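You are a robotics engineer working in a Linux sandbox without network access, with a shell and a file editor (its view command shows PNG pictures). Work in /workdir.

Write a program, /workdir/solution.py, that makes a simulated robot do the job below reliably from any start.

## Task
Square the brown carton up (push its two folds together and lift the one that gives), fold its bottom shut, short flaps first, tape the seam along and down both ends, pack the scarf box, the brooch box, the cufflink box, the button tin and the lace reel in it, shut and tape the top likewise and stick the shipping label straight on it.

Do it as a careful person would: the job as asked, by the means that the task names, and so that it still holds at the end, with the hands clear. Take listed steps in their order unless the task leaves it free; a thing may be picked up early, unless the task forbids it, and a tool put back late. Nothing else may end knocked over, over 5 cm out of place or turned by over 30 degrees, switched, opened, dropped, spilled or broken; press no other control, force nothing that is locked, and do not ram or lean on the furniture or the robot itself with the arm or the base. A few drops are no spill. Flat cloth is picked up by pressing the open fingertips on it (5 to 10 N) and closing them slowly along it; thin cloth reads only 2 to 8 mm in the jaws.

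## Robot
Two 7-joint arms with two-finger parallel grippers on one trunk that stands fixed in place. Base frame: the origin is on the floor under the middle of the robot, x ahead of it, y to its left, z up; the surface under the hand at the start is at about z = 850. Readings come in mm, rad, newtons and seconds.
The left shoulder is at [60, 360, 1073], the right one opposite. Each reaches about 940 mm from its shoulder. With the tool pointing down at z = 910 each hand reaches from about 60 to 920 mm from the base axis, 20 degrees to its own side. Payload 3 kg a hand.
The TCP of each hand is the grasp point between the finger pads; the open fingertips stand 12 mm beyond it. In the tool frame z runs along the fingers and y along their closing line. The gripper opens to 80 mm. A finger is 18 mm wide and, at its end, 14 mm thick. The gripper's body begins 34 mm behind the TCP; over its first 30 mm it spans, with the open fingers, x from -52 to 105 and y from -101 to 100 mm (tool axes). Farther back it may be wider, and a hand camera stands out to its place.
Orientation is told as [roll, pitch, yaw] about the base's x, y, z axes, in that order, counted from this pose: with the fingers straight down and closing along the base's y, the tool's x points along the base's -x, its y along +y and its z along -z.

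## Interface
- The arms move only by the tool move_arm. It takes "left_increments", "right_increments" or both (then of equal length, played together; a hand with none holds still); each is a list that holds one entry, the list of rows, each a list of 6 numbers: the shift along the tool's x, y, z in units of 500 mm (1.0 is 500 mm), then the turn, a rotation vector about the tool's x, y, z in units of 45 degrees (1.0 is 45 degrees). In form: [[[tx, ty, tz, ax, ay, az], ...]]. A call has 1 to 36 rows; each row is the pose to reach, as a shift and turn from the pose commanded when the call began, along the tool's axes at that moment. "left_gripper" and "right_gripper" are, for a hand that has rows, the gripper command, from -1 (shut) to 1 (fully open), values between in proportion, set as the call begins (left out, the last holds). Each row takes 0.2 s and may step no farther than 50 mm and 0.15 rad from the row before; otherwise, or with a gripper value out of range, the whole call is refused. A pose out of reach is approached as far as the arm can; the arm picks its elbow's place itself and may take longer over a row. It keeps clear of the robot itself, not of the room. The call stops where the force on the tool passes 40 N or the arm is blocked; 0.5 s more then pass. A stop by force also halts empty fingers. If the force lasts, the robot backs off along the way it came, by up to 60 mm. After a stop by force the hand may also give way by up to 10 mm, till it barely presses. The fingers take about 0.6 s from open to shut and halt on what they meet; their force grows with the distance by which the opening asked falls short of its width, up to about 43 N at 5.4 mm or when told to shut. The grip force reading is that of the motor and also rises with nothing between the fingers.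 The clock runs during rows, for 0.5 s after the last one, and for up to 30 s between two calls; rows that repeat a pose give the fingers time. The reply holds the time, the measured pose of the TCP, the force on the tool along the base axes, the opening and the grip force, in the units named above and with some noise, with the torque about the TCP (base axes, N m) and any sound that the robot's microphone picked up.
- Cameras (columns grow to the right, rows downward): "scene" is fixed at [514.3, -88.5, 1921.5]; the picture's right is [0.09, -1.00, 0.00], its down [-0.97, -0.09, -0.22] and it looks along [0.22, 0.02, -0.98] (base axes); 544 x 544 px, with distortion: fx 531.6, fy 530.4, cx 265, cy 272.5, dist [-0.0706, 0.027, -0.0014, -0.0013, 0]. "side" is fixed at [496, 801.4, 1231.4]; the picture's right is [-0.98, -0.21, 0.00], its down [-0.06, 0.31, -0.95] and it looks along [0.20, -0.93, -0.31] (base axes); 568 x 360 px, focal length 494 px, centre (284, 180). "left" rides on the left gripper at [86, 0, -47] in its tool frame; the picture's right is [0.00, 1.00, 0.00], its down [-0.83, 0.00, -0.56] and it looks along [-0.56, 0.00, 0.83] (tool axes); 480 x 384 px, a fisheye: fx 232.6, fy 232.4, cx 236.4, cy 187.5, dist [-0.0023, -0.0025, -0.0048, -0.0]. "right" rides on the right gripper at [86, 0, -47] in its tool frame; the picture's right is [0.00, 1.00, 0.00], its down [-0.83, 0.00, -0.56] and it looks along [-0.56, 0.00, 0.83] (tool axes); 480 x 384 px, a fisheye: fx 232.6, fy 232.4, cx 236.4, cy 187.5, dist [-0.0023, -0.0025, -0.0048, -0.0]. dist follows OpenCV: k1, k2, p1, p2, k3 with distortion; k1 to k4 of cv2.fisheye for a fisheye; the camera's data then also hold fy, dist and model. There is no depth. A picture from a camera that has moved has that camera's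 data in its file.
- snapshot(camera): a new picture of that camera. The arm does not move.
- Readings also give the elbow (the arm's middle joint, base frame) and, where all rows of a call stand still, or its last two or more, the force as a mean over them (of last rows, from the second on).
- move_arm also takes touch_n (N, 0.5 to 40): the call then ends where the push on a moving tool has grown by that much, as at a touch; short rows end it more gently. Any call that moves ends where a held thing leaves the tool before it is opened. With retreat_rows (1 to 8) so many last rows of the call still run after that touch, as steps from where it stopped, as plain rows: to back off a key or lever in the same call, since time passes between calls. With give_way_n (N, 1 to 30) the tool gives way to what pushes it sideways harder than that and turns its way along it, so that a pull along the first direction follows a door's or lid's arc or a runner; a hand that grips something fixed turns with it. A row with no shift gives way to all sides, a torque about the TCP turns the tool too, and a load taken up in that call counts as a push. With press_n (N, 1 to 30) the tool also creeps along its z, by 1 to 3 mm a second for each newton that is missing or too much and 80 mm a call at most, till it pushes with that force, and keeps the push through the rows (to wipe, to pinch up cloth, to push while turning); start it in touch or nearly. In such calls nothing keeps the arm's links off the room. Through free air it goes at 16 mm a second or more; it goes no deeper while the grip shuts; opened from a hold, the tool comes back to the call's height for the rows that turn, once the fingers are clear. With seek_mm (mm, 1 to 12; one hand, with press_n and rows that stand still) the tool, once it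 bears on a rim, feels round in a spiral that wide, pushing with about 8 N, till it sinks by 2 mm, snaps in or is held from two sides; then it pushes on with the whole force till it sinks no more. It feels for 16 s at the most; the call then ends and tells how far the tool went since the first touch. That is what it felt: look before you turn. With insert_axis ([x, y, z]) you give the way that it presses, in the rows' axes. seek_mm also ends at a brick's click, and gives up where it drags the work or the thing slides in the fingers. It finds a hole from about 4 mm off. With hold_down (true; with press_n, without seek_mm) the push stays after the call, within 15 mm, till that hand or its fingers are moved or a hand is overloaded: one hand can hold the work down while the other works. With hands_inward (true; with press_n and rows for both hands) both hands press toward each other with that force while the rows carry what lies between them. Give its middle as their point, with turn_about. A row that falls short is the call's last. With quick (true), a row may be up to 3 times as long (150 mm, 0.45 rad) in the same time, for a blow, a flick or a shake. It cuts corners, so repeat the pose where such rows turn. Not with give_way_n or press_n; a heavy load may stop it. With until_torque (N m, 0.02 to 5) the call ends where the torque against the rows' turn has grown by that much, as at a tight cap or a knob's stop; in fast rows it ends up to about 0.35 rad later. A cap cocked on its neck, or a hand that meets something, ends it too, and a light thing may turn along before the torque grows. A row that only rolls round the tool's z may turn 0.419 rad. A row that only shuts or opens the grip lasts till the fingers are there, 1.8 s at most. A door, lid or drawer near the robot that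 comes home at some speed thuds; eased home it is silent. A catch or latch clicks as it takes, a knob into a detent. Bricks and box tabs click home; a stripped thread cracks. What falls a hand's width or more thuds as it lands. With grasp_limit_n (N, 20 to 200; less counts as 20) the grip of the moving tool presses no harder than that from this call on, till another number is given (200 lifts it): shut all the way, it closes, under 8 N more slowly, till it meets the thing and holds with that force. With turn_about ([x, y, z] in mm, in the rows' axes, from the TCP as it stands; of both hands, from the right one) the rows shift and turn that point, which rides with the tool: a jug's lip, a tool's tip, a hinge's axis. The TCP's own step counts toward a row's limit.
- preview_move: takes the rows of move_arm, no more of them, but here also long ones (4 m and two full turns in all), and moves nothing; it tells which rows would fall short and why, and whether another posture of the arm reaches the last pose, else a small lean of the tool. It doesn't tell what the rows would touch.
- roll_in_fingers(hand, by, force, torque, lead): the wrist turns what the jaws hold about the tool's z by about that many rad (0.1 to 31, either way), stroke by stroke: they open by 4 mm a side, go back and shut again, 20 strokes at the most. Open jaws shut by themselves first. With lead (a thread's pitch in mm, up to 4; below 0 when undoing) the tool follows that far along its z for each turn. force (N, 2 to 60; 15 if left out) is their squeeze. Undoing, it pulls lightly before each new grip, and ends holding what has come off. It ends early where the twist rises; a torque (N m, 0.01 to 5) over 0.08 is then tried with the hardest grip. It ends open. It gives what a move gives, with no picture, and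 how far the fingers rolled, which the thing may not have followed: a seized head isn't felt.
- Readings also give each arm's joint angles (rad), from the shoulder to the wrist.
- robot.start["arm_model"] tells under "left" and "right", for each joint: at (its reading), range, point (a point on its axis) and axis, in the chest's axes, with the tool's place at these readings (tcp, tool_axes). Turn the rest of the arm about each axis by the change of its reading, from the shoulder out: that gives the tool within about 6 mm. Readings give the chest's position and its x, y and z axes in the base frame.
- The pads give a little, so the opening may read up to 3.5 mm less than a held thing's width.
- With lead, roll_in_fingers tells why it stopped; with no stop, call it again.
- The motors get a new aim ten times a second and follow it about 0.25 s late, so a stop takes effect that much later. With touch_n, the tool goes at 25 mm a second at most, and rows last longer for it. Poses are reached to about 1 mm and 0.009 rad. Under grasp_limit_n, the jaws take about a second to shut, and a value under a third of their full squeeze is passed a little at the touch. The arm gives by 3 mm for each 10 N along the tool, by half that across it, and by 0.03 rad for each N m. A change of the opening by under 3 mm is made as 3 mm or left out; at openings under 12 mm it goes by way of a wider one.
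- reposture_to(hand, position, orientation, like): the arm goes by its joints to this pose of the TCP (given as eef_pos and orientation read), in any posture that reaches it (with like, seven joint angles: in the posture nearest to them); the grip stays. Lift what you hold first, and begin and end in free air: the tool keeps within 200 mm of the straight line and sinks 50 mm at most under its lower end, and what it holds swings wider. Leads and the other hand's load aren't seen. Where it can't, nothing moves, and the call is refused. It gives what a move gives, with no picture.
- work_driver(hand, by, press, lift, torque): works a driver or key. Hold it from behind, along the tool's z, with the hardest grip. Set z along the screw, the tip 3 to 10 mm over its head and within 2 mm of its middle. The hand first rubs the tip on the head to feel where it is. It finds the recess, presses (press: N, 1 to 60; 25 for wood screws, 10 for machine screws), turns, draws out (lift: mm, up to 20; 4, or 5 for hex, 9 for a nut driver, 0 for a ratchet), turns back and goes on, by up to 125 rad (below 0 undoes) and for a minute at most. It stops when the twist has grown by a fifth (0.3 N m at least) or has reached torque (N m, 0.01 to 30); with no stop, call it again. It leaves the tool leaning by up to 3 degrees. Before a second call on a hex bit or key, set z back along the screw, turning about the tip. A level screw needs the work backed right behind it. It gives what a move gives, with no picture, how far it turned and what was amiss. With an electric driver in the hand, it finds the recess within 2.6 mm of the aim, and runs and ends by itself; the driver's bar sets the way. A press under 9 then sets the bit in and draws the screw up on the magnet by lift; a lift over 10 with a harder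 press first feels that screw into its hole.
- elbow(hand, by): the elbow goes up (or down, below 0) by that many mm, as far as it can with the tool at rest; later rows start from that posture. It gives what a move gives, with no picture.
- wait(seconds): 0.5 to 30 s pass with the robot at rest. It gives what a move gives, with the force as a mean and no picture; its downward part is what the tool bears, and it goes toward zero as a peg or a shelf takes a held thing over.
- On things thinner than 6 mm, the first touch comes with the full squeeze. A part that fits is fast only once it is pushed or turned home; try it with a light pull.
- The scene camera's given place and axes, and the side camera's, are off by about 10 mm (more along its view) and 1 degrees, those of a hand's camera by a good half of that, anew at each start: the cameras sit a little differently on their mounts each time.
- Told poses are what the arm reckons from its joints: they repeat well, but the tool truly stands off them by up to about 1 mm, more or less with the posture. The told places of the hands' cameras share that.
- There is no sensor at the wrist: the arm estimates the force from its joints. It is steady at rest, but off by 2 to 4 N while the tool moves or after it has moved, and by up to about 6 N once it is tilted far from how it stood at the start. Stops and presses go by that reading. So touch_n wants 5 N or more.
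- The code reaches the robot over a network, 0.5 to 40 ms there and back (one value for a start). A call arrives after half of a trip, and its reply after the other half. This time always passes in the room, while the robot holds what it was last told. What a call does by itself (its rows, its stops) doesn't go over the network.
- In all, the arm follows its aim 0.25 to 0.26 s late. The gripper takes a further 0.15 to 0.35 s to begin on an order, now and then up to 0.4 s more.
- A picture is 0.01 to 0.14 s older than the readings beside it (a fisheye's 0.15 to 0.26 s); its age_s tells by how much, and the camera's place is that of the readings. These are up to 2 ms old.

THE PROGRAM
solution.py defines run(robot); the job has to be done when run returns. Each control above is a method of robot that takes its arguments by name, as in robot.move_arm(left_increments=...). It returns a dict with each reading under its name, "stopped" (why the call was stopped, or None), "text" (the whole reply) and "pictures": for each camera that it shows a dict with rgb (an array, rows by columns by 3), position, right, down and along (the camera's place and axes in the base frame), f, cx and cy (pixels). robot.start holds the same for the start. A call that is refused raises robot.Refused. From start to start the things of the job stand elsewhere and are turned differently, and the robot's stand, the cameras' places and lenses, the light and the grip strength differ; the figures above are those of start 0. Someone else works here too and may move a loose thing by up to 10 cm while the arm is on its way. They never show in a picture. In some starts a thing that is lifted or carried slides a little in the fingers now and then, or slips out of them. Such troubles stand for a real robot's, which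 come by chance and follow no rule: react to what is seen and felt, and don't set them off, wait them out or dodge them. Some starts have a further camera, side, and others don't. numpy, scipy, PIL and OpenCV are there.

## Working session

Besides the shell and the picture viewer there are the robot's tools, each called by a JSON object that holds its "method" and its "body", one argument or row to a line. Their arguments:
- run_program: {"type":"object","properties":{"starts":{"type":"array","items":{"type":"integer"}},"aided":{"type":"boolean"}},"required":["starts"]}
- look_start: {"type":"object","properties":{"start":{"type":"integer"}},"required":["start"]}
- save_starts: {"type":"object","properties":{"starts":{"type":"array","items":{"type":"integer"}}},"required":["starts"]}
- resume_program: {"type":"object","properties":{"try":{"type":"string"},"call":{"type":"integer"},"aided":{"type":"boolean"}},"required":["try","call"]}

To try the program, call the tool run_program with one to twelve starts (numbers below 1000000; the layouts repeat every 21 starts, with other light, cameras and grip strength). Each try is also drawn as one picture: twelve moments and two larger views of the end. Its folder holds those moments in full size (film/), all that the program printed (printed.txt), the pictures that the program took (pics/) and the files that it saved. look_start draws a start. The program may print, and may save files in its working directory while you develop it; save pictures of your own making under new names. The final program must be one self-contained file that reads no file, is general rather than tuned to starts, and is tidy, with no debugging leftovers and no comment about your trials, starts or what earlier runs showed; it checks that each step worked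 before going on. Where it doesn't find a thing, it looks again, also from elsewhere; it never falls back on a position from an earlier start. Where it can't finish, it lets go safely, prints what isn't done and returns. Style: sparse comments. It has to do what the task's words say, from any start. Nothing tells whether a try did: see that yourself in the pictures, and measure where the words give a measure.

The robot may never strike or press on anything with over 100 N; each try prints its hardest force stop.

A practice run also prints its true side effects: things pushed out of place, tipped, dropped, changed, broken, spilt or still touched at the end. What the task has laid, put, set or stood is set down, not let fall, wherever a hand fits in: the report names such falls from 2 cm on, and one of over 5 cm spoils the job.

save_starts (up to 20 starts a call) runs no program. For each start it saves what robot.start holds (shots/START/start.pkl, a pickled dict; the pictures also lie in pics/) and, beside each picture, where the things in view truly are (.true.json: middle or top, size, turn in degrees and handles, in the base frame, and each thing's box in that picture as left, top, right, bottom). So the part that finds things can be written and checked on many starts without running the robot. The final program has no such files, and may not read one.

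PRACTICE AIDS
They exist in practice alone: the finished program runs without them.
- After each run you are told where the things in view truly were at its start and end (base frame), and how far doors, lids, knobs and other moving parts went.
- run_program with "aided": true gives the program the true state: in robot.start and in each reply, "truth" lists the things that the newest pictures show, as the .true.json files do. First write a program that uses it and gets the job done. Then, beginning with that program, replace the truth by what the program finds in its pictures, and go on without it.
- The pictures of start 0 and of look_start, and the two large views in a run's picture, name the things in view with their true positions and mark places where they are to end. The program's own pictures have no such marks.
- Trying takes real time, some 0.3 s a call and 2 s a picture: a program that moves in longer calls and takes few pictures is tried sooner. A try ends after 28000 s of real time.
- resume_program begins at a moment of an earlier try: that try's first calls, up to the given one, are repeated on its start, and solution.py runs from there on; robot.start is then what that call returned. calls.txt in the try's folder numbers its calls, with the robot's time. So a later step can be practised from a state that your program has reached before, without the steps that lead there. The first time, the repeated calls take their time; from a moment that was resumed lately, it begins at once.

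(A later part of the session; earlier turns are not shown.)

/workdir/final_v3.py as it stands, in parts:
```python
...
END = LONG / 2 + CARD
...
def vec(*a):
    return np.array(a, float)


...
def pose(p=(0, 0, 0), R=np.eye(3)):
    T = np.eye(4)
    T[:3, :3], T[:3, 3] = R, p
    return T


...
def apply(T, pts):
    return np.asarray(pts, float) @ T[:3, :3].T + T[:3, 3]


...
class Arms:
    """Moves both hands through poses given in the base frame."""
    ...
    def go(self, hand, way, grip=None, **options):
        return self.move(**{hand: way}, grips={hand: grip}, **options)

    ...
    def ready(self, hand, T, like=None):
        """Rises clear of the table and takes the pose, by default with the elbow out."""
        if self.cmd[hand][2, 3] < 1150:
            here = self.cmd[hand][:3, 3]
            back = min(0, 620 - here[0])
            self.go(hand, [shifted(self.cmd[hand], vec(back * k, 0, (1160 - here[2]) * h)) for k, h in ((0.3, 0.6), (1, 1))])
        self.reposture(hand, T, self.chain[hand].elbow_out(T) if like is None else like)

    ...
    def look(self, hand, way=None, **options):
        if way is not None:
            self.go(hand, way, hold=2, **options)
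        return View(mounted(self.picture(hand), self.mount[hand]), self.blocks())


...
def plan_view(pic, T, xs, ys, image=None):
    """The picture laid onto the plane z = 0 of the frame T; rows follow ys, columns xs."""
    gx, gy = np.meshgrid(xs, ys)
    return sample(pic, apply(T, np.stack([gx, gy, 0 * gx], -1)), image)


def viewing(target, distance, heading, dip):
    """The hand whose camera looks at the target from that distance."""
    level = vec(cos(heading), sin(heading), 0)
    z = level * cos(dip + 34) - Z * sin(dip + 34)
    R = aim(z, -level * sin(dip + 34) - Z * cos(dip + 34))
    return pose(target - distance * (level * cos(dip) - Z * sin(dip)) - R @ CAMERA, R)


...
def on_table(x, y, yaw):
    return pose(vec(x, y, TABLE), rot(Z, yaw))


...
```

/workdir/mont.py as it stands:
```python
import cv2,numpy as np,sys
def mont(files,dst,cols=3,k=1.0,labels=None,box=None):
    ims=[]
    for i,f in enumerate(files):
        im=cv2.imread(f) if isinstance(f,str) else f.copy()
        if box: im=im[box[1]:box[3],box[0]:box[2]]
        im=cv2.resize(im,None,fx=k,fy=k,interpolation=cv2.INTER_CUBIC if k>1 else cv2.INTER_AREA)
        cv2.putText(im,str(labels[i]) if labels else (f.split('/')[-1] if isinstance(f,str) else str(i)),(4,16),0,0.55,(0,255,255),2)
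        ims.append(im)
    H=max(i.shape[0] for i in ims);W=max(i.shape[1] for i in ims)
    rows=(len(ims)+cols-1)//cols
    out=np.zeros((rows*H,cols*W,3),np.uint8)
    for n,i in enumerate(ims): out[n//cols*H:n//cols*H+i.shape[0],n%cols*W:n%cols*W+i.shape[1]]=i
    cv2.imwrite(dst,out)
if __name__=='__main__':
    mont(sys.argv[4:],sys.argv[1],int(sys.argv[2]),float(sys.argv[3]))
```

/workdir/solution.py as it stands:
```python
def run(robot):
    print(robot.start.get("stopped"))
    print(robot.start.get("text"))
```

```bash
cd /workdir && grep -n -A9 "^def viewing\|^def from_the_right\|^def on_table\|^def leaning" final_v3.py | head -70; tail -3 runs/090_start92/calls.txt
```

```text
310:def viewing(target, distance, heading, dip):
311-    """The hand whose camera looks at the target from that distance."""
312-    level = vec(cos(heading), sin(heading), 0)
313-    z = level * cos(dip + 34) - Z * sin(dip + 34)
314-    R = aim(z, -level * sin(dip + 34) - Z * cos(dip + 34))
315-    return pose(target - distance * (level * cos(dip) - Z * sin(dip)) - R @ CAMERA, R)
316-
317-
318-PADS = np.array([(0, -44.9, 3.9), (0, 44.9, 3.9)])
319-
--
450:def on_table(x, y, yaw):
451-    return pose(vec(x, y, TABLE), rot(Z, yaw))
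452-
453-
454-class View:
455-    """A picture with how well an edge of each direction fits each of its pixels."""
456-
457-    def __init__(self, pic, blocks):
458-        self.pic, self.blocks, self.maps = pic, blocks, {}
459-        image = cv2.GaussianBlur(np.log(pic["rgb"].astype(np.float32) + 12), (0, 0), 0.8)
--
699:def leaning(point, out, tilt, camera=1, corner=TIP):
700-    """A hand leaning towards `out`, its camera on that side (1) or opposite (-1), `corner` at the point."""
701-    R = aim(-Z * cos(tilt) - out * sin(tilt), camera * (out * cos(tilt) - Z * sin(tilt)))
702-    return pose(point - R @ corner, R)
703-
704-
705-def on_card(A, *hands):
706-    return all(1.5 < A.width(h) < 6 for h in hands)
707-
708-
--
862:def from_the_right(B, rim):
863-    return [viewing(apply(B, (rim - 10) * Z), 300, heading(B) + side, dip) for side, dip in ((65, 50), (45, 45), (80, 42))]
864-
865-
866-def watch(A, B, rim, shape, play, least=-90, what="the carton"):
867-    """Looks at the carton from its right side until it is seen with at least these angles. Returns its frame."""
868-    spreads = iter(((12, 6), (50, 15), (110, 30)))
869-
870-    def find(views):
871-        seen, angles, score = find_carton(views, B, rim, shape, play, next(spreads))
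419 849.0 s snapshot
420 850.0 s move_arm
421 851.6 s reposture_to
```

```bash
cd /workdir && cp final_v3.py solution.py && cat >> solution.py <<'E'


def run(robot):
    A = Arms(robot)
    B = on_table(674, -41, -10)
    far, near = apply(B, vec(END, 0, 50)), apply(B, vec(-END, 0, 50))
    A.ready("right", viewing(near, 280, 10, 42))
    for name, T, x, out in (("near", viewing(near, 260, 0, 36), -END, -1), ("far", viewing(far, 300, 125, 42), END, 1)):
        if out > 0:
            A.ready("right", T)
        view = A.look("right", T, grip=80)
        wall = B @ pose(vec(x, 0, 0), np.column_stack([Y, Z, X]))
        rgb = plan_view(view.pic, wall, np.arange(-90, 90.1, 0.5), np.arange(120, -10.1, -0.5))
        cv2.imwrite(f"wall_{name}.png", np.clip(rgb, 0, 255).astype(np.uint8)[..., ::-1])
E
grep -n -A5 "^def plan_view" final_v3.py
```

```text
304:def plan_view(pic, T, xs, ys, image=None):
305-    """The picture laid onto the plane z = 0 of the frame T; rows follow ys, columns xs."""
306-    gx, gy = np.meshgrid(xs, ys)
307-    return sample(pic, apply(T, np.stack([gx, gy, 0 * gx], -1)), image)
308-
309-
```

{"method": "resume_program", "body": {
  "try": "090_start92",
  "call": 421
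}}

```text
start 92: the program crashed; ended at 871 s after 22 calls; force stops 0; side effects: none; picture: runs/093_start92/film.png
truly, at the start (base frame, mm): brown carton middle [720.0, 5.0, 852.0], turned -90.0 degrees; scarf box middle [885.0, 260.0, 872.0], turned -90.0 degrees; brown carton inside top [675.0, 5.0, 928.0], turned -90.0 degrees; brooch box middle [800.0, 308.0, 871.0], turned -90.0 degrees; cufflink box middle [800.0, 212.0, 873.0], turned -90.0 degrees; button tin middle [717.0, 308.0, 873.0], turned -90.0 degrees; lace reel middle [717.0, 212.0, 873.0], turned -90.0 degrees; shipping label middle [884.0, -332.0, 925.0], turned -90.0 degrees; brown carton back bottom flap middle [631.0, -145.0, 861.0], turned to 0.0 degrees (shut 90.0, open 0.0); brown carton right bottom flap middle [635.0, -180.0, 854.0], turned to -0.0 degrees (shut 90.0, open 0.0); brown carton back wall middle [720.0, -145.0, 861.0], turned to 178.0 degrees (shut 90.0, open 0.0); brown carton front bottom flap middle [631.0, 5.0, 852.0], turned to 0.0 degrees (shut 90.0, open 0.0); brown carton left bottom flap middle [635.0, 40.0, 858.0], turned to 0.0 degrees (shut 90.0, open 0.0); brown carton left wall middle [720.0, 40.0, 858.0], turned to 2.0 degrees (shut 90.0, open 0.0); brown carton back top flap middle [809.0, -145.0, 861.0], turned to 0.0 degrees (shut 90.0, open 0.0); skein middle [680.0, 560.0, 867.0], turned 110.0 degrees
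truly, at the end (base frame, mm): brown carton middle [661.0, -116.0, 902.0], turned 170.0 degrees; scarf box middle [668.0, -60.0, 868.0], turned -100.0 degrees; brown carton inside top [674.0, -41.0, 858.0], turned 170.0 degrees; brooch box middle [668.0, -87.0, 895.0], turned -99.0 degrees; cufflink box middle [677.0, -31.0, 897.0], turned -99.0 degrees; button tin middle [667.0, -87.0, 923.0], turned -162.0 degrees; lace reel middle [677.0, -31.0, 927.0], turned -62.0 degrees; shipping label middle [665.0, -68.0, 955.0], turned -100.0 degrees; brown carton left top flap middle [746.0, -53.0, 949.0], turned to 89.9 degrees (shut 90.0, open 0.0); brown carton left wall middle [784.0, -59.0, 903.0], turned to 89.4 degrees (shut 90.0, open 0.0); brown carton front top flap middle [667.0, -79.0, 953.0], turned to 90.2 degrees (shut 90.0, open 0.0); brown carton back top flap middle [679.0, -2.0, 953.0], turned to 90.2 degrees (shut 90.0, open 0.0); brown carton left bottom flap middle [746.0, -53.0, 856.0], turned to 89.7 degrees (shut 90.0, open 0.0); carton leaflet middle [1030.0, -40.0, 983.0], turned -90.0 degrees; label feeder middle [910.0, -332.0, 887.0], turned -90.0 degrees; brown carton front bottom flap middle [668.0, -79.0, 852.0], turned to 89.8 degrees (shut 90.0, open 0.0)
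truly, parts that move: brown carton back bottom flap turns from 90 (shut) to 0 (open) degrees: 0 at the start, -67.7 to 90.3 on the way, 89.8 at the end; brown carton right bottom flap turns from 90 (shut) to 0 (open) degrees: -0 at the start, -0 to 124.9 on the way, 89.7 at the end; brown carton back wall turns from 90 (shut) to 0 (open) degrees: 178 at the start, 45 to 178 on the way, 90.6 at the end; brown carton front bottom flap turns from 90 (shut) to 0 (open) degrees: 0 at the start, -68 to 90.3 on the way, 89.8 at the end; brown carton left bottom flap turns from 90 (shut) to 0 (open) degrees: 0 at the start, -0.5 to 115.8 on the way, 89.7 at the end; brown carton left wall turns from 90 (shut) to 0 (open) degrees: 2 at the start, 2 to 135 on the way, 89.4 at the end; brown carton back top flap turns from 90 (shut) to 0 (open) degrees: 0 at the start, -83 to 90.3 on the way, 90.2 at the end; brown carton left top flap turns from 90 (shut) to 0 (open) degrees: 0 at the start, -0.2 to 121.6 on the way, 89.9 at the end
Traceback (most recent call last):
  File "solution.py", line 1605, in run
    A.ready("right", T)
    ~~~~~~~^^^^^^^^^^^^
  File "solution.py", line 201, in ready
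    self.reposture(hand, T, self.chain[hand].elbow_out(T) if like is None else like)
    ~~~~~~~~~~~~~~^^^^^^^^^^^^^^^^^^^^^^^^^^^^^^^^^^^^^^^^^^^^^^^^^^^^^^^^^^^^^^^^^^
  File "solution.py", line 193, in reposture
    self.go(hand, pose(blend(self.cmd[hand], T, 0.7 + 0.3 * turn)[:3, 3], blend(self.cmd[hand], T, turn)[:3, :3]))
    ~~~~~~~^^^^^^^^^^^^^^^^^^^^^^^^^^^^^^^^^^^^^^^^^^^^^^^^^^^^^^^^^^^^^^^^^^^^^^^^^^^^^^^^^^^^^^^^^^^^^^^^^^^^^^^
  File "solution.py", line 179, in go
    return self.move(**{hand: way}, grips={hand: grip}, **options)
           ~~~~~~~~~^^^^^^^^^^^^^^^^^^^^^^^^^^^^^^^^^^^^^^^^^^^^^^
  File "solution.py", line 176, in move
    return self.move(**rest, step=step, turn=turn, patience=patience - 1, **options)
           ~~~~~~~~~^^^^^^^^^^^^^^^^^^^^^^^^^^^^^^^^^^^^^^^^^^^^^^^^^^^^^^^^^^^^^^^^
  File "solution.py", line 176, in move
    return self.move(**rest, step=step, turn=turn, patience=patience - 1, **options)
           ~~~~~~~~~^^^^^^^^^^^^^^^^^^^^^^^^^^^^^^^^^^^^^^^^^^^^^^^^^^^^^^^^^^^^^^^^
  File "solution.py", line 176, in move
    return self.move(**rest, step=step, turn=turn, patience=patience - 1, **options)
           ~~~~~~~~~^^^^^^^^^^^^^^^^^^^^^^^^^^^^^^^^^^^^^^^^^^^^^^^^^^^^^^^^^^^^^^^^
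  File "solution.py", line 175, in move
    require(patience, "an arm keeps falling short of its way")
    ~~~~~~~^^^^^^^^^^^^^^^^^^^^^^^^^^^^^^^^^^^^^^^^^^^^^^^^^^^
  File "solution.py", line 37, in require
    raise Failed(otherwise)
<run_path>.Failed: an arm keeps falling short of its way
```

```bash
cd /workdir && cp final_v3.py solution.py && cat >> solution.py <<'E'


def run(robot):
    A = Arms(robot)
    B = on_table(674, -41, -10)
    far, near = apply(B, vec(END, 0, 50)), apply(B, vec(-END, 0, 50))
    for name, T, x in (("near", viewing(near, 260, 0, 36), -END), ("far", viewing(far, 270, 108, 58), END), ("far2", viewing(far, 230, 120, 52), END)):
        with contextlib.suppress(Failed):
            if name != "far2":
                A.ready("right", T)
            A.go("right", T, grip=80, hold=2, patience=2)
        view = A.look("right")
        wall = B @ pose(vec(x, 0, 0), np.column_stack([Y, Z, X]))
        rgb = plan_view(view.pic, wall, np.arange(-90, 90.1, 0.5), np.arange(120, -10.1, -0.5))
        cv2.imwrite(f"wall_{name}.png", np.clip(rgb, 0, 255).astype(np.uint8)[..., ::-1])
E
```

```text
(no output)
```

{"method": "resume_program", "body": {
  "try": "090_start92",
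  "call": 421
}}

```text
start 92: the program ran to its end; ended at 868 s after 18 calls; force stops 0; side effects: none; picture: runs/094_start92/film.png
truly, at the start (base frame, mm): brown carton middle [720.0, 5.0, 852.0], turned -90.0 degrees; scarf box middle [885.0, 260.0, 872.0], turned -90.0 degrees; brown carton inside top [675.0, 5.0, 928.0], turned -90.0 degrees; brooch box middle [800.0, 308.0, 871.0], turned -90.0 degrees; cufflink box middle [800.0, 212.0, 873.0], turned -90.0 degrees; button tin middle [717.0, 308.0, 873.0], turned -90.0 degrees; lace reel middle [717.0, 212.0, 873.0], turned -90.0 degrees; shipping label middle [884.0, -332.0, 925.0], turned -90.0 degrees; brown carton back bottom flap middle [631.0, -145.0, 861.0], turned to 0.0 degrees (shut 90.0, open 0.0); brown carton right bottom flap middle [635.0, -180.0, 854.0], turned to -0.0 degrees (shut 90.0, open 0.0); brown carton back wall middle [720.0, -145.0, 861.0], turned to 178.0 degrees (shut 90.0, open 0.0); brown carton front bottom flap middle [631.0, 5.0, 852.0], turned to 0.0 degrees (shut 90.0, open 0.0); brown carton left bottom flap middle [635.0, 40.0, 858.0], turned to 0.0 degrees (shut 90.0, open 0.0); brown carton left wall middle [720.0, 40.0, 858.0], turned to 2.0 degrees (shut 90.0, open 0.0); brown carton back top flap middle [809.0, -145.0, 861.0], turned to 0.0 degrees (shut 90.0, open 0.0); skein middle [680.0, 560.0, 867.0], turned 110.0 degrees
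truly, at the end (base frame, mm): brown carton middle [661.0, -116.0, 902.0], turned 170.0 degrees; shipping label middle [665.0, -68.0, 955.0], turned -100.0 degrees; brown carton left top flap middle [746.0, -53.0, 949.0], turned to 89.9 degrees (shut 90.0, open 0.0); brown carton left wall middle [784.0, -59.0, 903.0], turned to 89.4 degrees (shut 90.0, open 0.0); brown carton front top flap middle [667.0, -79.0, 953.0], turned to 90.2 degrees (shut 90.0, open 0.0); brown carton back top flap middle [679.0, -2.0, 953.0], turned to 90.2 degrees (shut 90.0, open 0.0); brown carton back wall middle [685.0, 35.0, 903.0], turned to 90.6 degrees (shut 90.0, open 0.0); brown carton right top flap middle [601.0, -28.0, 949.0], turned to 89.9 degrees (shut 90.0, open 0.0); carton leaflet middle [1030.0, -40.0, 983.0], turned -90.0 degrees; brown carton right wall middle [563.0, -22.0, 903.0], turned to 89.4 degrees (shut 90.0, open 0.0); label feeder middle [910.0, -332.0, 887.0], turned -90.0 degrees; order board middle [802.0, 260.0, 854.0], turned -90.0 degrees; red tape gun middle [753.0, -442.0, 879.0], turned -1.0 degrees; work table second drawer middle [725.0, 45.0, 704.0], slid to 0.0 (shut 0.0, open 296.0); ball of yarn middle [930.0, 480.0, 880.0], turned 90.0 degrees
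truly, parts that move: brown carton back bottom flap turns from 90 (shut) to 0 (open) degrees: 0 at the start, 0 to 0 on the way, 0 at the end; brown carton right bottom flap turns from 90 (shut) to 0 (open) degrees: -0 at the start, -0 to -0 on the way, -0 at the end; brown carton back wall turns from 90 (shut) to 0 (open) degrees: 178 at the start, 90.6 to 178 on the way, 90.6 at the end; brown carton front bottom flap turns from 90 (shut) to 0 (open) degrees: 0 at the start, 0 to 0 on the way, 0 at the end; brown carton left bottom flap turns from 90 (shut) to 0 (open) degrees: 0 at the start, 0 to 0 on the way, 0 at the end; brown carton left wall turns from 90 (shut) to 0 (open) degrees: 2 at the start, 2 to 89.4 on the way, 89.4 at the end; brown carton back top flap turns from 90 (shut) to 0 (open) degrees: 0 at the start, 0 to 90.2 on the way, 90.2 at the end; brown carton front top flap turns from 90 (shut) to 0 (open) degrees: 90.2 at the start, 90.2 to 90.2 on the way, 90.2 at the end
```

```bash
cd /workdir && cp final_v3.py solution.py && cmp solution.py runs/090_start92/solution.py && echo restored; D=runs/094_start92; ls $D $D/pics | head -30; python3 mont.py v/a.png 3 0.9 $(ls $D/pics/*right.png | tail -3) $D/wall_near.png $D/wall_far.png $D/wall_far2.png
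```

```text
restored
runs/094_start92:
calls.txt
film
film.png
pics
printed.txt
solution.py
wall_far.png
wall_far2.png
wall_near.png

runs/094_start92/pics:
477_right.json
477_right.png
488_right.json
488_right.png
492_right.json
492_right.png
```

View /workdir/v/a.png

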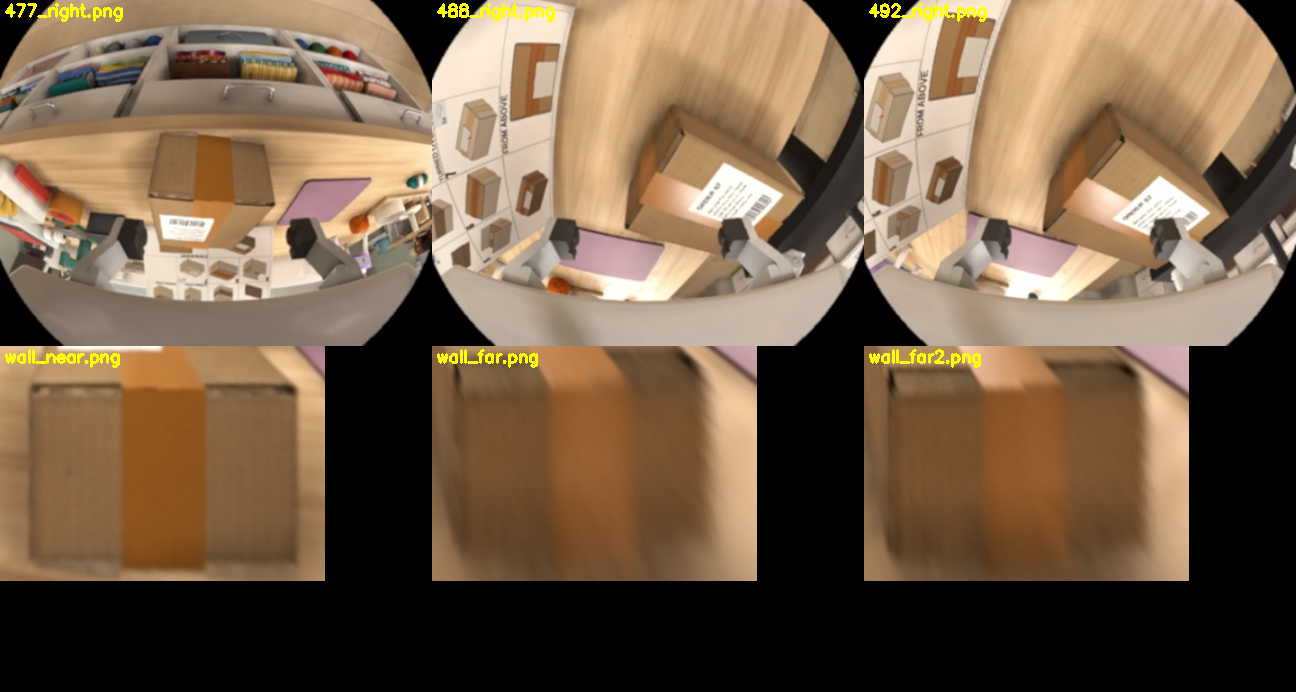

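```bash
cd /workdir && A=runs/090_start84/pics; B=runs/090_start86/pics; C=runs/090_start91/pics; python3 mont.py v/a.png 4 0.55 $A/386_right.png $A/388_right.png $A/393_right.png $A/407_right.png $B/400_right.png $B/402_right.png $B/407_right.png $B/421_right.png $C/399_right.png $C/401_right.png $C/407_right.png $C/420_right.png; cat src/b_kin.py src/c_cam.py src/d_cal.py src/e_fit.py
```

```text
class Chain:
    """Kinematics of one arm in the base frame."""

    def __init__(self, start, hand):
        model = start["arm_model"][hand]
        chest = pose(start["chest position"], np.array(start["chest axes"]).T)
        self.zero = np.array(model["at"])
        self.low, self.high = np.array(model["range"]).T
        self.low[3] = max(self.low[3], 0.47)
        self.points = apply(chest, model["point"])
        self.axes = np.array([chest[:3, :3] @ unit(a) for a in model["axis"]])
        axes = Rotation.from_matrix(np.array(model["tool_axes"]).T).as_matrix()
        self.tool = chest @ pose(model["tcp"], axes)

    def forward(self, q):
        T, points, axes = np.eye(4), [], []
        for p, a, angle in zip(self.points, self.axes, q - self.zero):
            points.append(apply(T, p))
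            axes.append(T[:3, :3] @ a)
            R = cv2.Rodrigues(a * angle)[0]
            T = T @ pose(p - R @ p, R)
        return T @ self.tool, np.array(points), np.array(axes)

    def solve(self, goal, q, margin=0.05, rounds=60, held=()):
        """Joint angles near q for a pose, and how far (mm) they miss it."""
        q = np.array(q, float)
        low, high = self.low + margin, self.high - margin
        for _ in range(rounds):
            T, points, axes = self.forward(q)
            error = np.r_[goal[:3, 3] - T[:3, 3], 300 * cv2.Rodrigues(goal[:3, :3] @ T[:3, :3].T)[0].ravel()]
            miss = np.linalg.norm(error)
            if miss < 0.3:
                break
            J = np.vstack([np.cross(axes, T[:3, 3] - points).T, 300 * axes.T])
            J[:, list(held)] = 0
            for _ in range(2):
                dq = J.T @ np.linalg.solve(J @ J.T + 100 * np.eye(6), error)
                J[:, ((q <= low) & (dq < 0)) | ((q >= high) & (dq > 0))] = 0
            q = np.clip(q + dq * min(1, 0.3 / (np.abs(dq).max() + 1e-9)), low, high)
        return q, miss

    def elbow_out(self, goal, shoulder=0.0):
        tries = [self.solve(goal, (shoulder, 0.3, 0.3, 1.8, 0, 1.2, roll), held=[0]) for roll in (-0.8, -2.8, 1.2)]
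        return min(tries, key=lambda t: round(t[1] / 5))[0]


def camera_axes(pic):
    return Rotation.from_matrix(np.column_stack([pic["right"], pic["down"], pic["along"]])).as_matrix()


def project(pic, pts):
    """Pixels of base-frame points."""
    c = (np.asarray(pts, float) - pic["position"]) @ camera_axes(pic)
    x, y, z = c[..., 0], c[..., 1], c[..., 2]
    k = pic.get("dist", np.zeros(5))
    if pic.get("model") == "fisheye":
        r = np.hypot(x, y) + 1e-9
        t = np.minimum(np.arctan2(r, z), 1.45)
        s = t * (1 + k[0] * t**2 + k[1] * t**4 + k[2] * t**6 + k[3] * t**8) / r
        u, v = x * s, y * s
    else:
        z = np.maximum(z, 1)
        x, y = np.clip(x / z, -1.2, 1.2), np.clip(y / z, -1.2, 1.2)
        r = x * x + y * y
        s = 1 + k[0] * r + k[1] * r**2 + k[4] * r**3
        u = x * s + 2 * k[2] * x * y + k[3] * (r + 2 * x * x)
        v = y * s + k[2] * (r + 2 * y * y) + 2 * k[3] * x * y
    return np.stack([pic["cx"] + pic["f"] * u, pic["cy"] + pic.get("fy", pic["f"]) * v], -1)


def rays(pic, px):
    """Unit base-frame directions through pixels."""
    px = np.asarray(px, float)
    K = np.array([[pic["f"], 0, pic["cx"]], [0, pic.get("fy", pic["f"]), pic["cy"]], [0, 0, 1]])
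    k = np.asarray(pic.get("dist", np.zeros(5)), float)
    undo = cv2.fisheye.undistortPoints if pic.get("model") == "fisheye" else cv2.undistortPoints
    n = undo(px.reshape(-1, 1, 2), K, k).reshape(-1, 2)
    d = np.column_stack([n, np.ones(len(n))]) @ camera_axes(pic).T
    return (d / np.linalg.norm(d, axis=1, keepdims=True)).reshape(*px.shape[:-1], 3)


def sample(pic, pts, image=None):
    px = project(pic, pts).astype(np.float32)
    return cv2.remap(pic["rgb"] if image is None else image, px[..., 0], px[..., 1], cv2.INTER_LINEAR)


def plan_view(pic, T, xs, ys, image=None):
    """The picture laid onto the plane z = 0 of the frame T; rows follow ys, columns xs."""
    gx, gy = np.meshgrid(xs, ys)
    return sample(pic, apply(T, np.stack([gx, gy, 0 * gx], -1)), image)


def viewing(target, distance, heading, dip):
    """The hand whose camera looks at the target from that distance."""
    level = vec(cos(heading), sin(heading), 0)
    z = level * cos(dip + 34) - Z * sin(dip + 34)
    R = aim(z, -level * sin(dip + 34) - Z * cos(dip + 34))
    return pose(target - distance * (level * cos(dip) - Z * sin(dip)) - R @ CAMERA, R)


PADS = np.array([(0, -44.9, 3.9), (0, 44.9, 3.9)])


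def clear_view(px):
    """Which pixels of a hand camera show neither its own gripper nor the rim of the lens."""
    u, v = px[..., 0] - 238, px[..., 1]
    return (np.hypot(u, v - 190) < 236) & (v > 2) & (v < 318) & ((v < 246) | (np.abs(u) > 165))


def mounted(pic, mount):
    """The picture with its camera's place corrected by a shift (mm) and a turn (degrees) in its own axes."""
    R = camera_axes(pic)
    right, down, along = (R @ cv2.Rodrigues(np.radians(mount[3:]))[0]).T
    return {**pic, "position": pic["position"] + R @ mount[:3], "right": right, "down": down, "along": along}


def find_pads(pics):
    """Pixels of the two open finger pads: what stays black in all pictures."""
    bright = cv2.GaussianBlur(np.max([pic["rgb"].max(2) for pic in pics], 0), (0, 0), 0.7).astype(float)
    pads = []
    for left in (85, 245):
        part = bright[205:335, left:left + 150]
        dark = np.percentile(part, 1.5)
        _, _, stats, middles = cv2.connectedComponentsWithStats((part < 0.6 * dark + 0.4 * np.median(part)).astype(np.uint8))
        pads.append(middles[1 + stats[1:, 4].argmax()] + (left, 205))
    return np.array(pads)


def calibrate(pics, hand):
    """Finds how a hand camera sits on its mount, from features that it sees in several pictures and from the pads.

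    The hand's pose is that of the last picture."""
    pads, seen = apply(hand, PADS), find_pads(pics)
    sift, found = cv2.SIFT_create(1500, contrastThreshold=0.012), []
    for pic in pics:
        keys, marks = sift.detectAndCompute(cv2.cvtColor(pic["rgb"], cv2.COLOR_RGB2GRAY), None)
        px = np.array([k.pt for k in keys]) - 0.25
        use = clear_view(px) | ((np.abs(px[:, 0] - 238) < 60) & (px[:, 1] < 325))
        marks = np.sqrt(marks[use] / marks[use].sum(1, keepdims=True))
        found.append((rays(pic, px[use]) @ camera_axes(pic), marks))

    def skew(mount, i, j, a, b):
        """How far, in pixels, two rays pass each other."""
        p, q = mounted(pics[i], mount), mounted(pics[j], mount)
        a, b, base = a @ camera_axes(p).T, b @ camera_axes(q).T, q["position"] - p["position"]
        n, m = np.cross(base, a), np.cross(base, b)
        return p["f"] * (n * b).sum(-1) / np.sqrt((n * n).sum(-1) + (m * m).sum(-1))

    def errors(mount):
        off = (project(mounted(pics[-1], mount), pads) - seen).ravel()
        return np.concatenate([skew(mount, *pair) for pair in pairs] + [np.tile(off / 3, 30), mount / np.repeat((20, 2), 3)])

    mount = np.zeros(6)
    for gate, scale in ((22, 3), (4, 0.6)):
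        pairs = []
        for i, j in itertools.combinations(range(len(pics)), 2):
            (a, marks), (b, others) = found[i], found[j]
            distance = np.sqrt(np.maximum(2 - 2 * marks @ others.T, 0))
            distance[np.abs(skew(mount, i, j, a[:, None], b[None])) > gate] = 1
            best = distance.argmin(1)
            first, second = np.partition(distance, 1, axis=1)[:, :2].T
            good = (first < 0.42) & (first < 0.8 * second) & (distance.argmin(0)[best] == np.arange(len(a)))
            pairs.append((i, j, a[good], b[best[good]]))
        mount = least_squares(errors, mount, loss="cauchy", f_scale=scale).x
    return mount


BINS = 12


def block(T, xs, ys, zs):
    """A box given by its extents in the frame T, as its own frame and half sizes."""
    span = np.array([xs, ys, zs], float)
    return T @ pose(span.mean(1)), np.abs(span[:, 1] - span[:, 0]) / 2


def hand_blocks(T, width):
    half = width / 2
    return [block(T, (-23, 23), (-104, 104), (-100, -31)), block(T, (-55, -20), (-19, 19), (-85, -40)),
            block(T, (-46, 46), (-46, 46), (-300, -100)),
            block(T, (-12, 12), (half - 2, half + 28), (-34, 15)), block(T, (-12, 12), (2 - half, -half - 28), (-34, 15))]


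def hand_points(poses, width):
    parts = [((-20, 20), (-100, 100), (-100, -34)), ((-52, -30), (-17, 17), (-82, -42)), ((76, 110), (-17, 17), (-80, -45)),
             ((-38, 38), (-38, 38), (-230, -105)),
             ((-9, 9), (-width / 2 - 16, -width / 2), (-34, 12)), ((-9, 9), (width / 2, width / 2 + 16), (-34, 12))]
    grids = [np.meshgrid(*[np.linspace(a, b, round((b - a) / 16) + 2) for a, b in part]) for part in parts]
    cloud = np.vstack([np.stack(grid, -1).reshape(-1, 3) for grid in grids])
    return np.vstack([apply(T, cloud) for T in poses])


def clearance(points, blocks):
    """How near the points come to the boxes; below zero inside."""
    gaps = [np.abs(apply(inv(F), points)) - half for F, half in blocks]
    return min(((np.linalg.norm(np.maximum(g, 0), axis=1) + np.minimum(g.max(1), 0)).min() for g in gaps), default=math.inf)


def hidden(eye, points, blocks, slack=0.0):
    """Which points a box stands in front of."""
    out = np.zeros(points.shape[:-1], bool)
    for T, half in blocks:
        start, way = apply(inv(T), eye), (points - eye) @ T[:3, :3] + 1e-9
        a, b = (-half + slack - start) / way, (half - slack - start) / way
        enter, leave = np.minimum(a, b).max(-1), np.maximum(a, b).min(-1)
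        out |= (enter < leave) & (leave > 0) & (enter < 1)
    return out


def outline(corners, closed=True, step=9.0):
    """Points along a chain of corners, each with the direction of its edge."""
    corners = np.asarray(corners, float)
    parts = []
    for a, b in zip(corners, np.roll(corners, -1, 0) if closed else corners[1:]):
        n = max(1, round(np.linalg.norm(b - a) / step))
        parts.append(np.c_[a + np.outer((np.arange(n) + 0.5) / n, b - a), np.tile(unit(b - a), (n, 1))])
    return np.vstack(parts)


def rectangle(xs, ys, z, step=9.0):
    return outline([(xs[0], ys[0], z), (xs[1], ys[0], z), (xs[1], ys[1], z), (xs[0], ys[1], z)], step=step)


def circle(x, y, z, radius, count=28):
    a = np.arange(count) * 2 * math.pi / count
    return np.c_[x + radius * np.cos(a), y + radius * np.sin(a), z + 0 * a, -np.sin(a), np.cos(a), 0 * a]


def carried(T, edges):
    return np.c_[apply(T, edges[:, :3]), edges[:, 3:] @ T[:3, :3].T]


def on_table(x, y, yaw):
    return pose(vec(x, y, TABLE), rot(Z, yaw))


class View:
    """A picture with how well an edge of each direction fits each of its pixels."""

    def __init__(self, pic, blocks):
        self.pic, self.blocks, self.maps = pic, blocks, {}
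        image = cv2.GaussianBlur(np.log(pic["rgb"].astype(np.float32) + 12), (0, 0), 0.8)
        gx, gy = (cv2.Scharr(image, -1, *d) / 32 for d in ((1, 0), (0, 1)))
        xx, xy, yy = ((a * b).sum(2) for a, b in ((gx, gx), (gx, gy), (gy, gy)))
        local = cv2.GaussianBlur(cv2.dilate(np.sqrt(xx + yy), np.ones((5, 5))), (0, 0), 1.5)
        rows, columns = np.indices(xx.shape)
        lens = np.hypot(columns - pic["cx"], rows - pic["cy"]) < 232
        self.sharp = []
        for k in range(BINS):
            c, s = cos(180 * k / BINS), sin(180 * k / BINS)
            along, across = xx * c * c + 2 * xy * c * s + yy * s * s, xx * s * s - 2 * xy * c * s + yy * c * c
            self.sharp.append(lens * np.maximum(np.sqrt(np.abs(across)) - 1.5 * np.sqrt(np.abs(along)), 0) / (local + 0.035))

    def scores(self, points, directions, blur):
        if blur not in self.maps:
            wide = np.ones((2 * blur + 1,) * 2)
            self.maps[blur] = np.vstack([cv2.GaussianBlur(cv2.dilate(m, wide), (0, 0), 0.6 * blur) if blur else m for m in self.sharp])
        height = len(self.sharp[0])
        px = project(self.pic, points)
        d = project(self.pic, points + directions) - px
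        k = np.round(np.arctan2(d[..., 1], d[..., 0]) * BINS / math.pi) % BINS
        rows = np.where((px[..., 1] > 1) & (px[..., 1] < height - 2), px[..., 1] + k * height, -9)
        return cv2.remap(self.maps[blur], px[..., 0].astype(np.float32), rows.astype(np.float32), cv2.INTER_LINEAR)

    def sees(self, points, blocks=()):
        px, eye = project(self.pic, points), self.pic["position"]
        inside = (np.hypot(px[..., 0] - self.pic["cx"], px[..., 1] - self.pic["cy"]) < 230) & (px[..., 1] > 2) & (px[..., 1] < 380)
        return inside & ~hidden(eye, points, self.blocks) & ~hidden(eye, points, blocks, 0.6)


def fit(views, model, place, spread, shape=(), play=()):
    """Lays a model's edges on the pictures. It stands on the table at place (x, y, yaw), give or take the spread (mm, degrees);
    the angles of its shape may differ by their play. Returns place, shape and how well the edges fit, from 0 to 1."""
    place, shape, reach = np.array(place, float), np.array(shape, float), vec(*np.broadcast_to(spread[0], 2), spread[1])
    low, high = shape - play, shape + play
    size = np.linalg.norm(model(*shape)[0][:, :2], axis=1).max()
    scale = np.mean([np.linalg.norm(v.pic["position"] - vec(*place[:2], TABLE + 60)) / v.pic["f"] for v in views])

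    def seen(angles):
        T, (edges, blocks) = on_table(*place), model(*angles)
        return [np.flatnonzero(v.sees(apply(T, edges[:, :3]), [(T @ F, half) for F, half in blocks])) for v in views]

    def rate(places, angles, shown, blur):
        edges, total = model(*angles)[0], np.zeros(len(places))
        c, s = np.cos(np.radians(places[:, 2:])), np.sin(np.radians(places[:, 2:]))
        for view, use in zip(views, shown):
            if len(use):
                x, y, z, dx, dy, dz = edges[use].T
                points = np.stack([places[:, :1] + c * x - s * y, places[:, 1:2] + s * x + c * y, TABLE + z + 0 * c], -1)
                total += view.scores(points, np.stack([c * dx - s * dy, s * dx + c * dy, dz + 0 * c], -1), blur).sum(1)
        return total

    def variants(i, by, count):
        angles = np.unique(np.clip(shape[i] + by * np.arange(-count, count + 1), low[i], high[i]))
        return [np.where(np.arange(len(shape)) == i, a, shape) for a in angles]

    first = step = max(4.0, min(9.0, reach[0] / 6))
    while step > 0.3:
        blur, shown, steps = round(0.55 * step / scale - 0.2), seen(shape), vec(step, step, math.degrees(step / size))
        axes = [p + d * np.arange(-round(r / d), round(r / d) + 1) for p, r, d in zip(place, reach, steps)]
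        places = np.stack(np.meshgrid(*axes), -1).reshape(-1, 3)
        shapes = variants(0, 0.6 * step, math.ceil(play[0] / 0.6 / step) if step == first else 2) if len(shape) else [shape]
        thin = 1 + len(shapes) * len(places) * sum(map(len, shown)) // 8000000
        parts = np.array_split(places, len(places) // 3000 + 1)
        rates = np.array([np.concatenate([rate(part, a, [use[::thin] for use in shown], blur) for part in parts]) for a in shapes])
        i, j = np.unravel_index(rates.argmax(), rates.shape)
        shape, place = shapes[i], places[j]
        shown = seen(shape)
        for i in range(1, len(shape)):
            options = variants(i, 0.8 * step, math.ceil(play[i] / 0.8 / step) if step > 1.4 else 4)
            shape = max(options, key=lambda a: rate(place[None], a, shown, blur)[0])
        reach, step = (1.5 if step == first else 1) * steps * (reach > 0), step / 2
    shown = seen(shape)
    return place, shape, rate(place[None], shape, shown, 0)[0] / max(sum(map(len, shown)), len(model(*shape)[0]) / 5)
```

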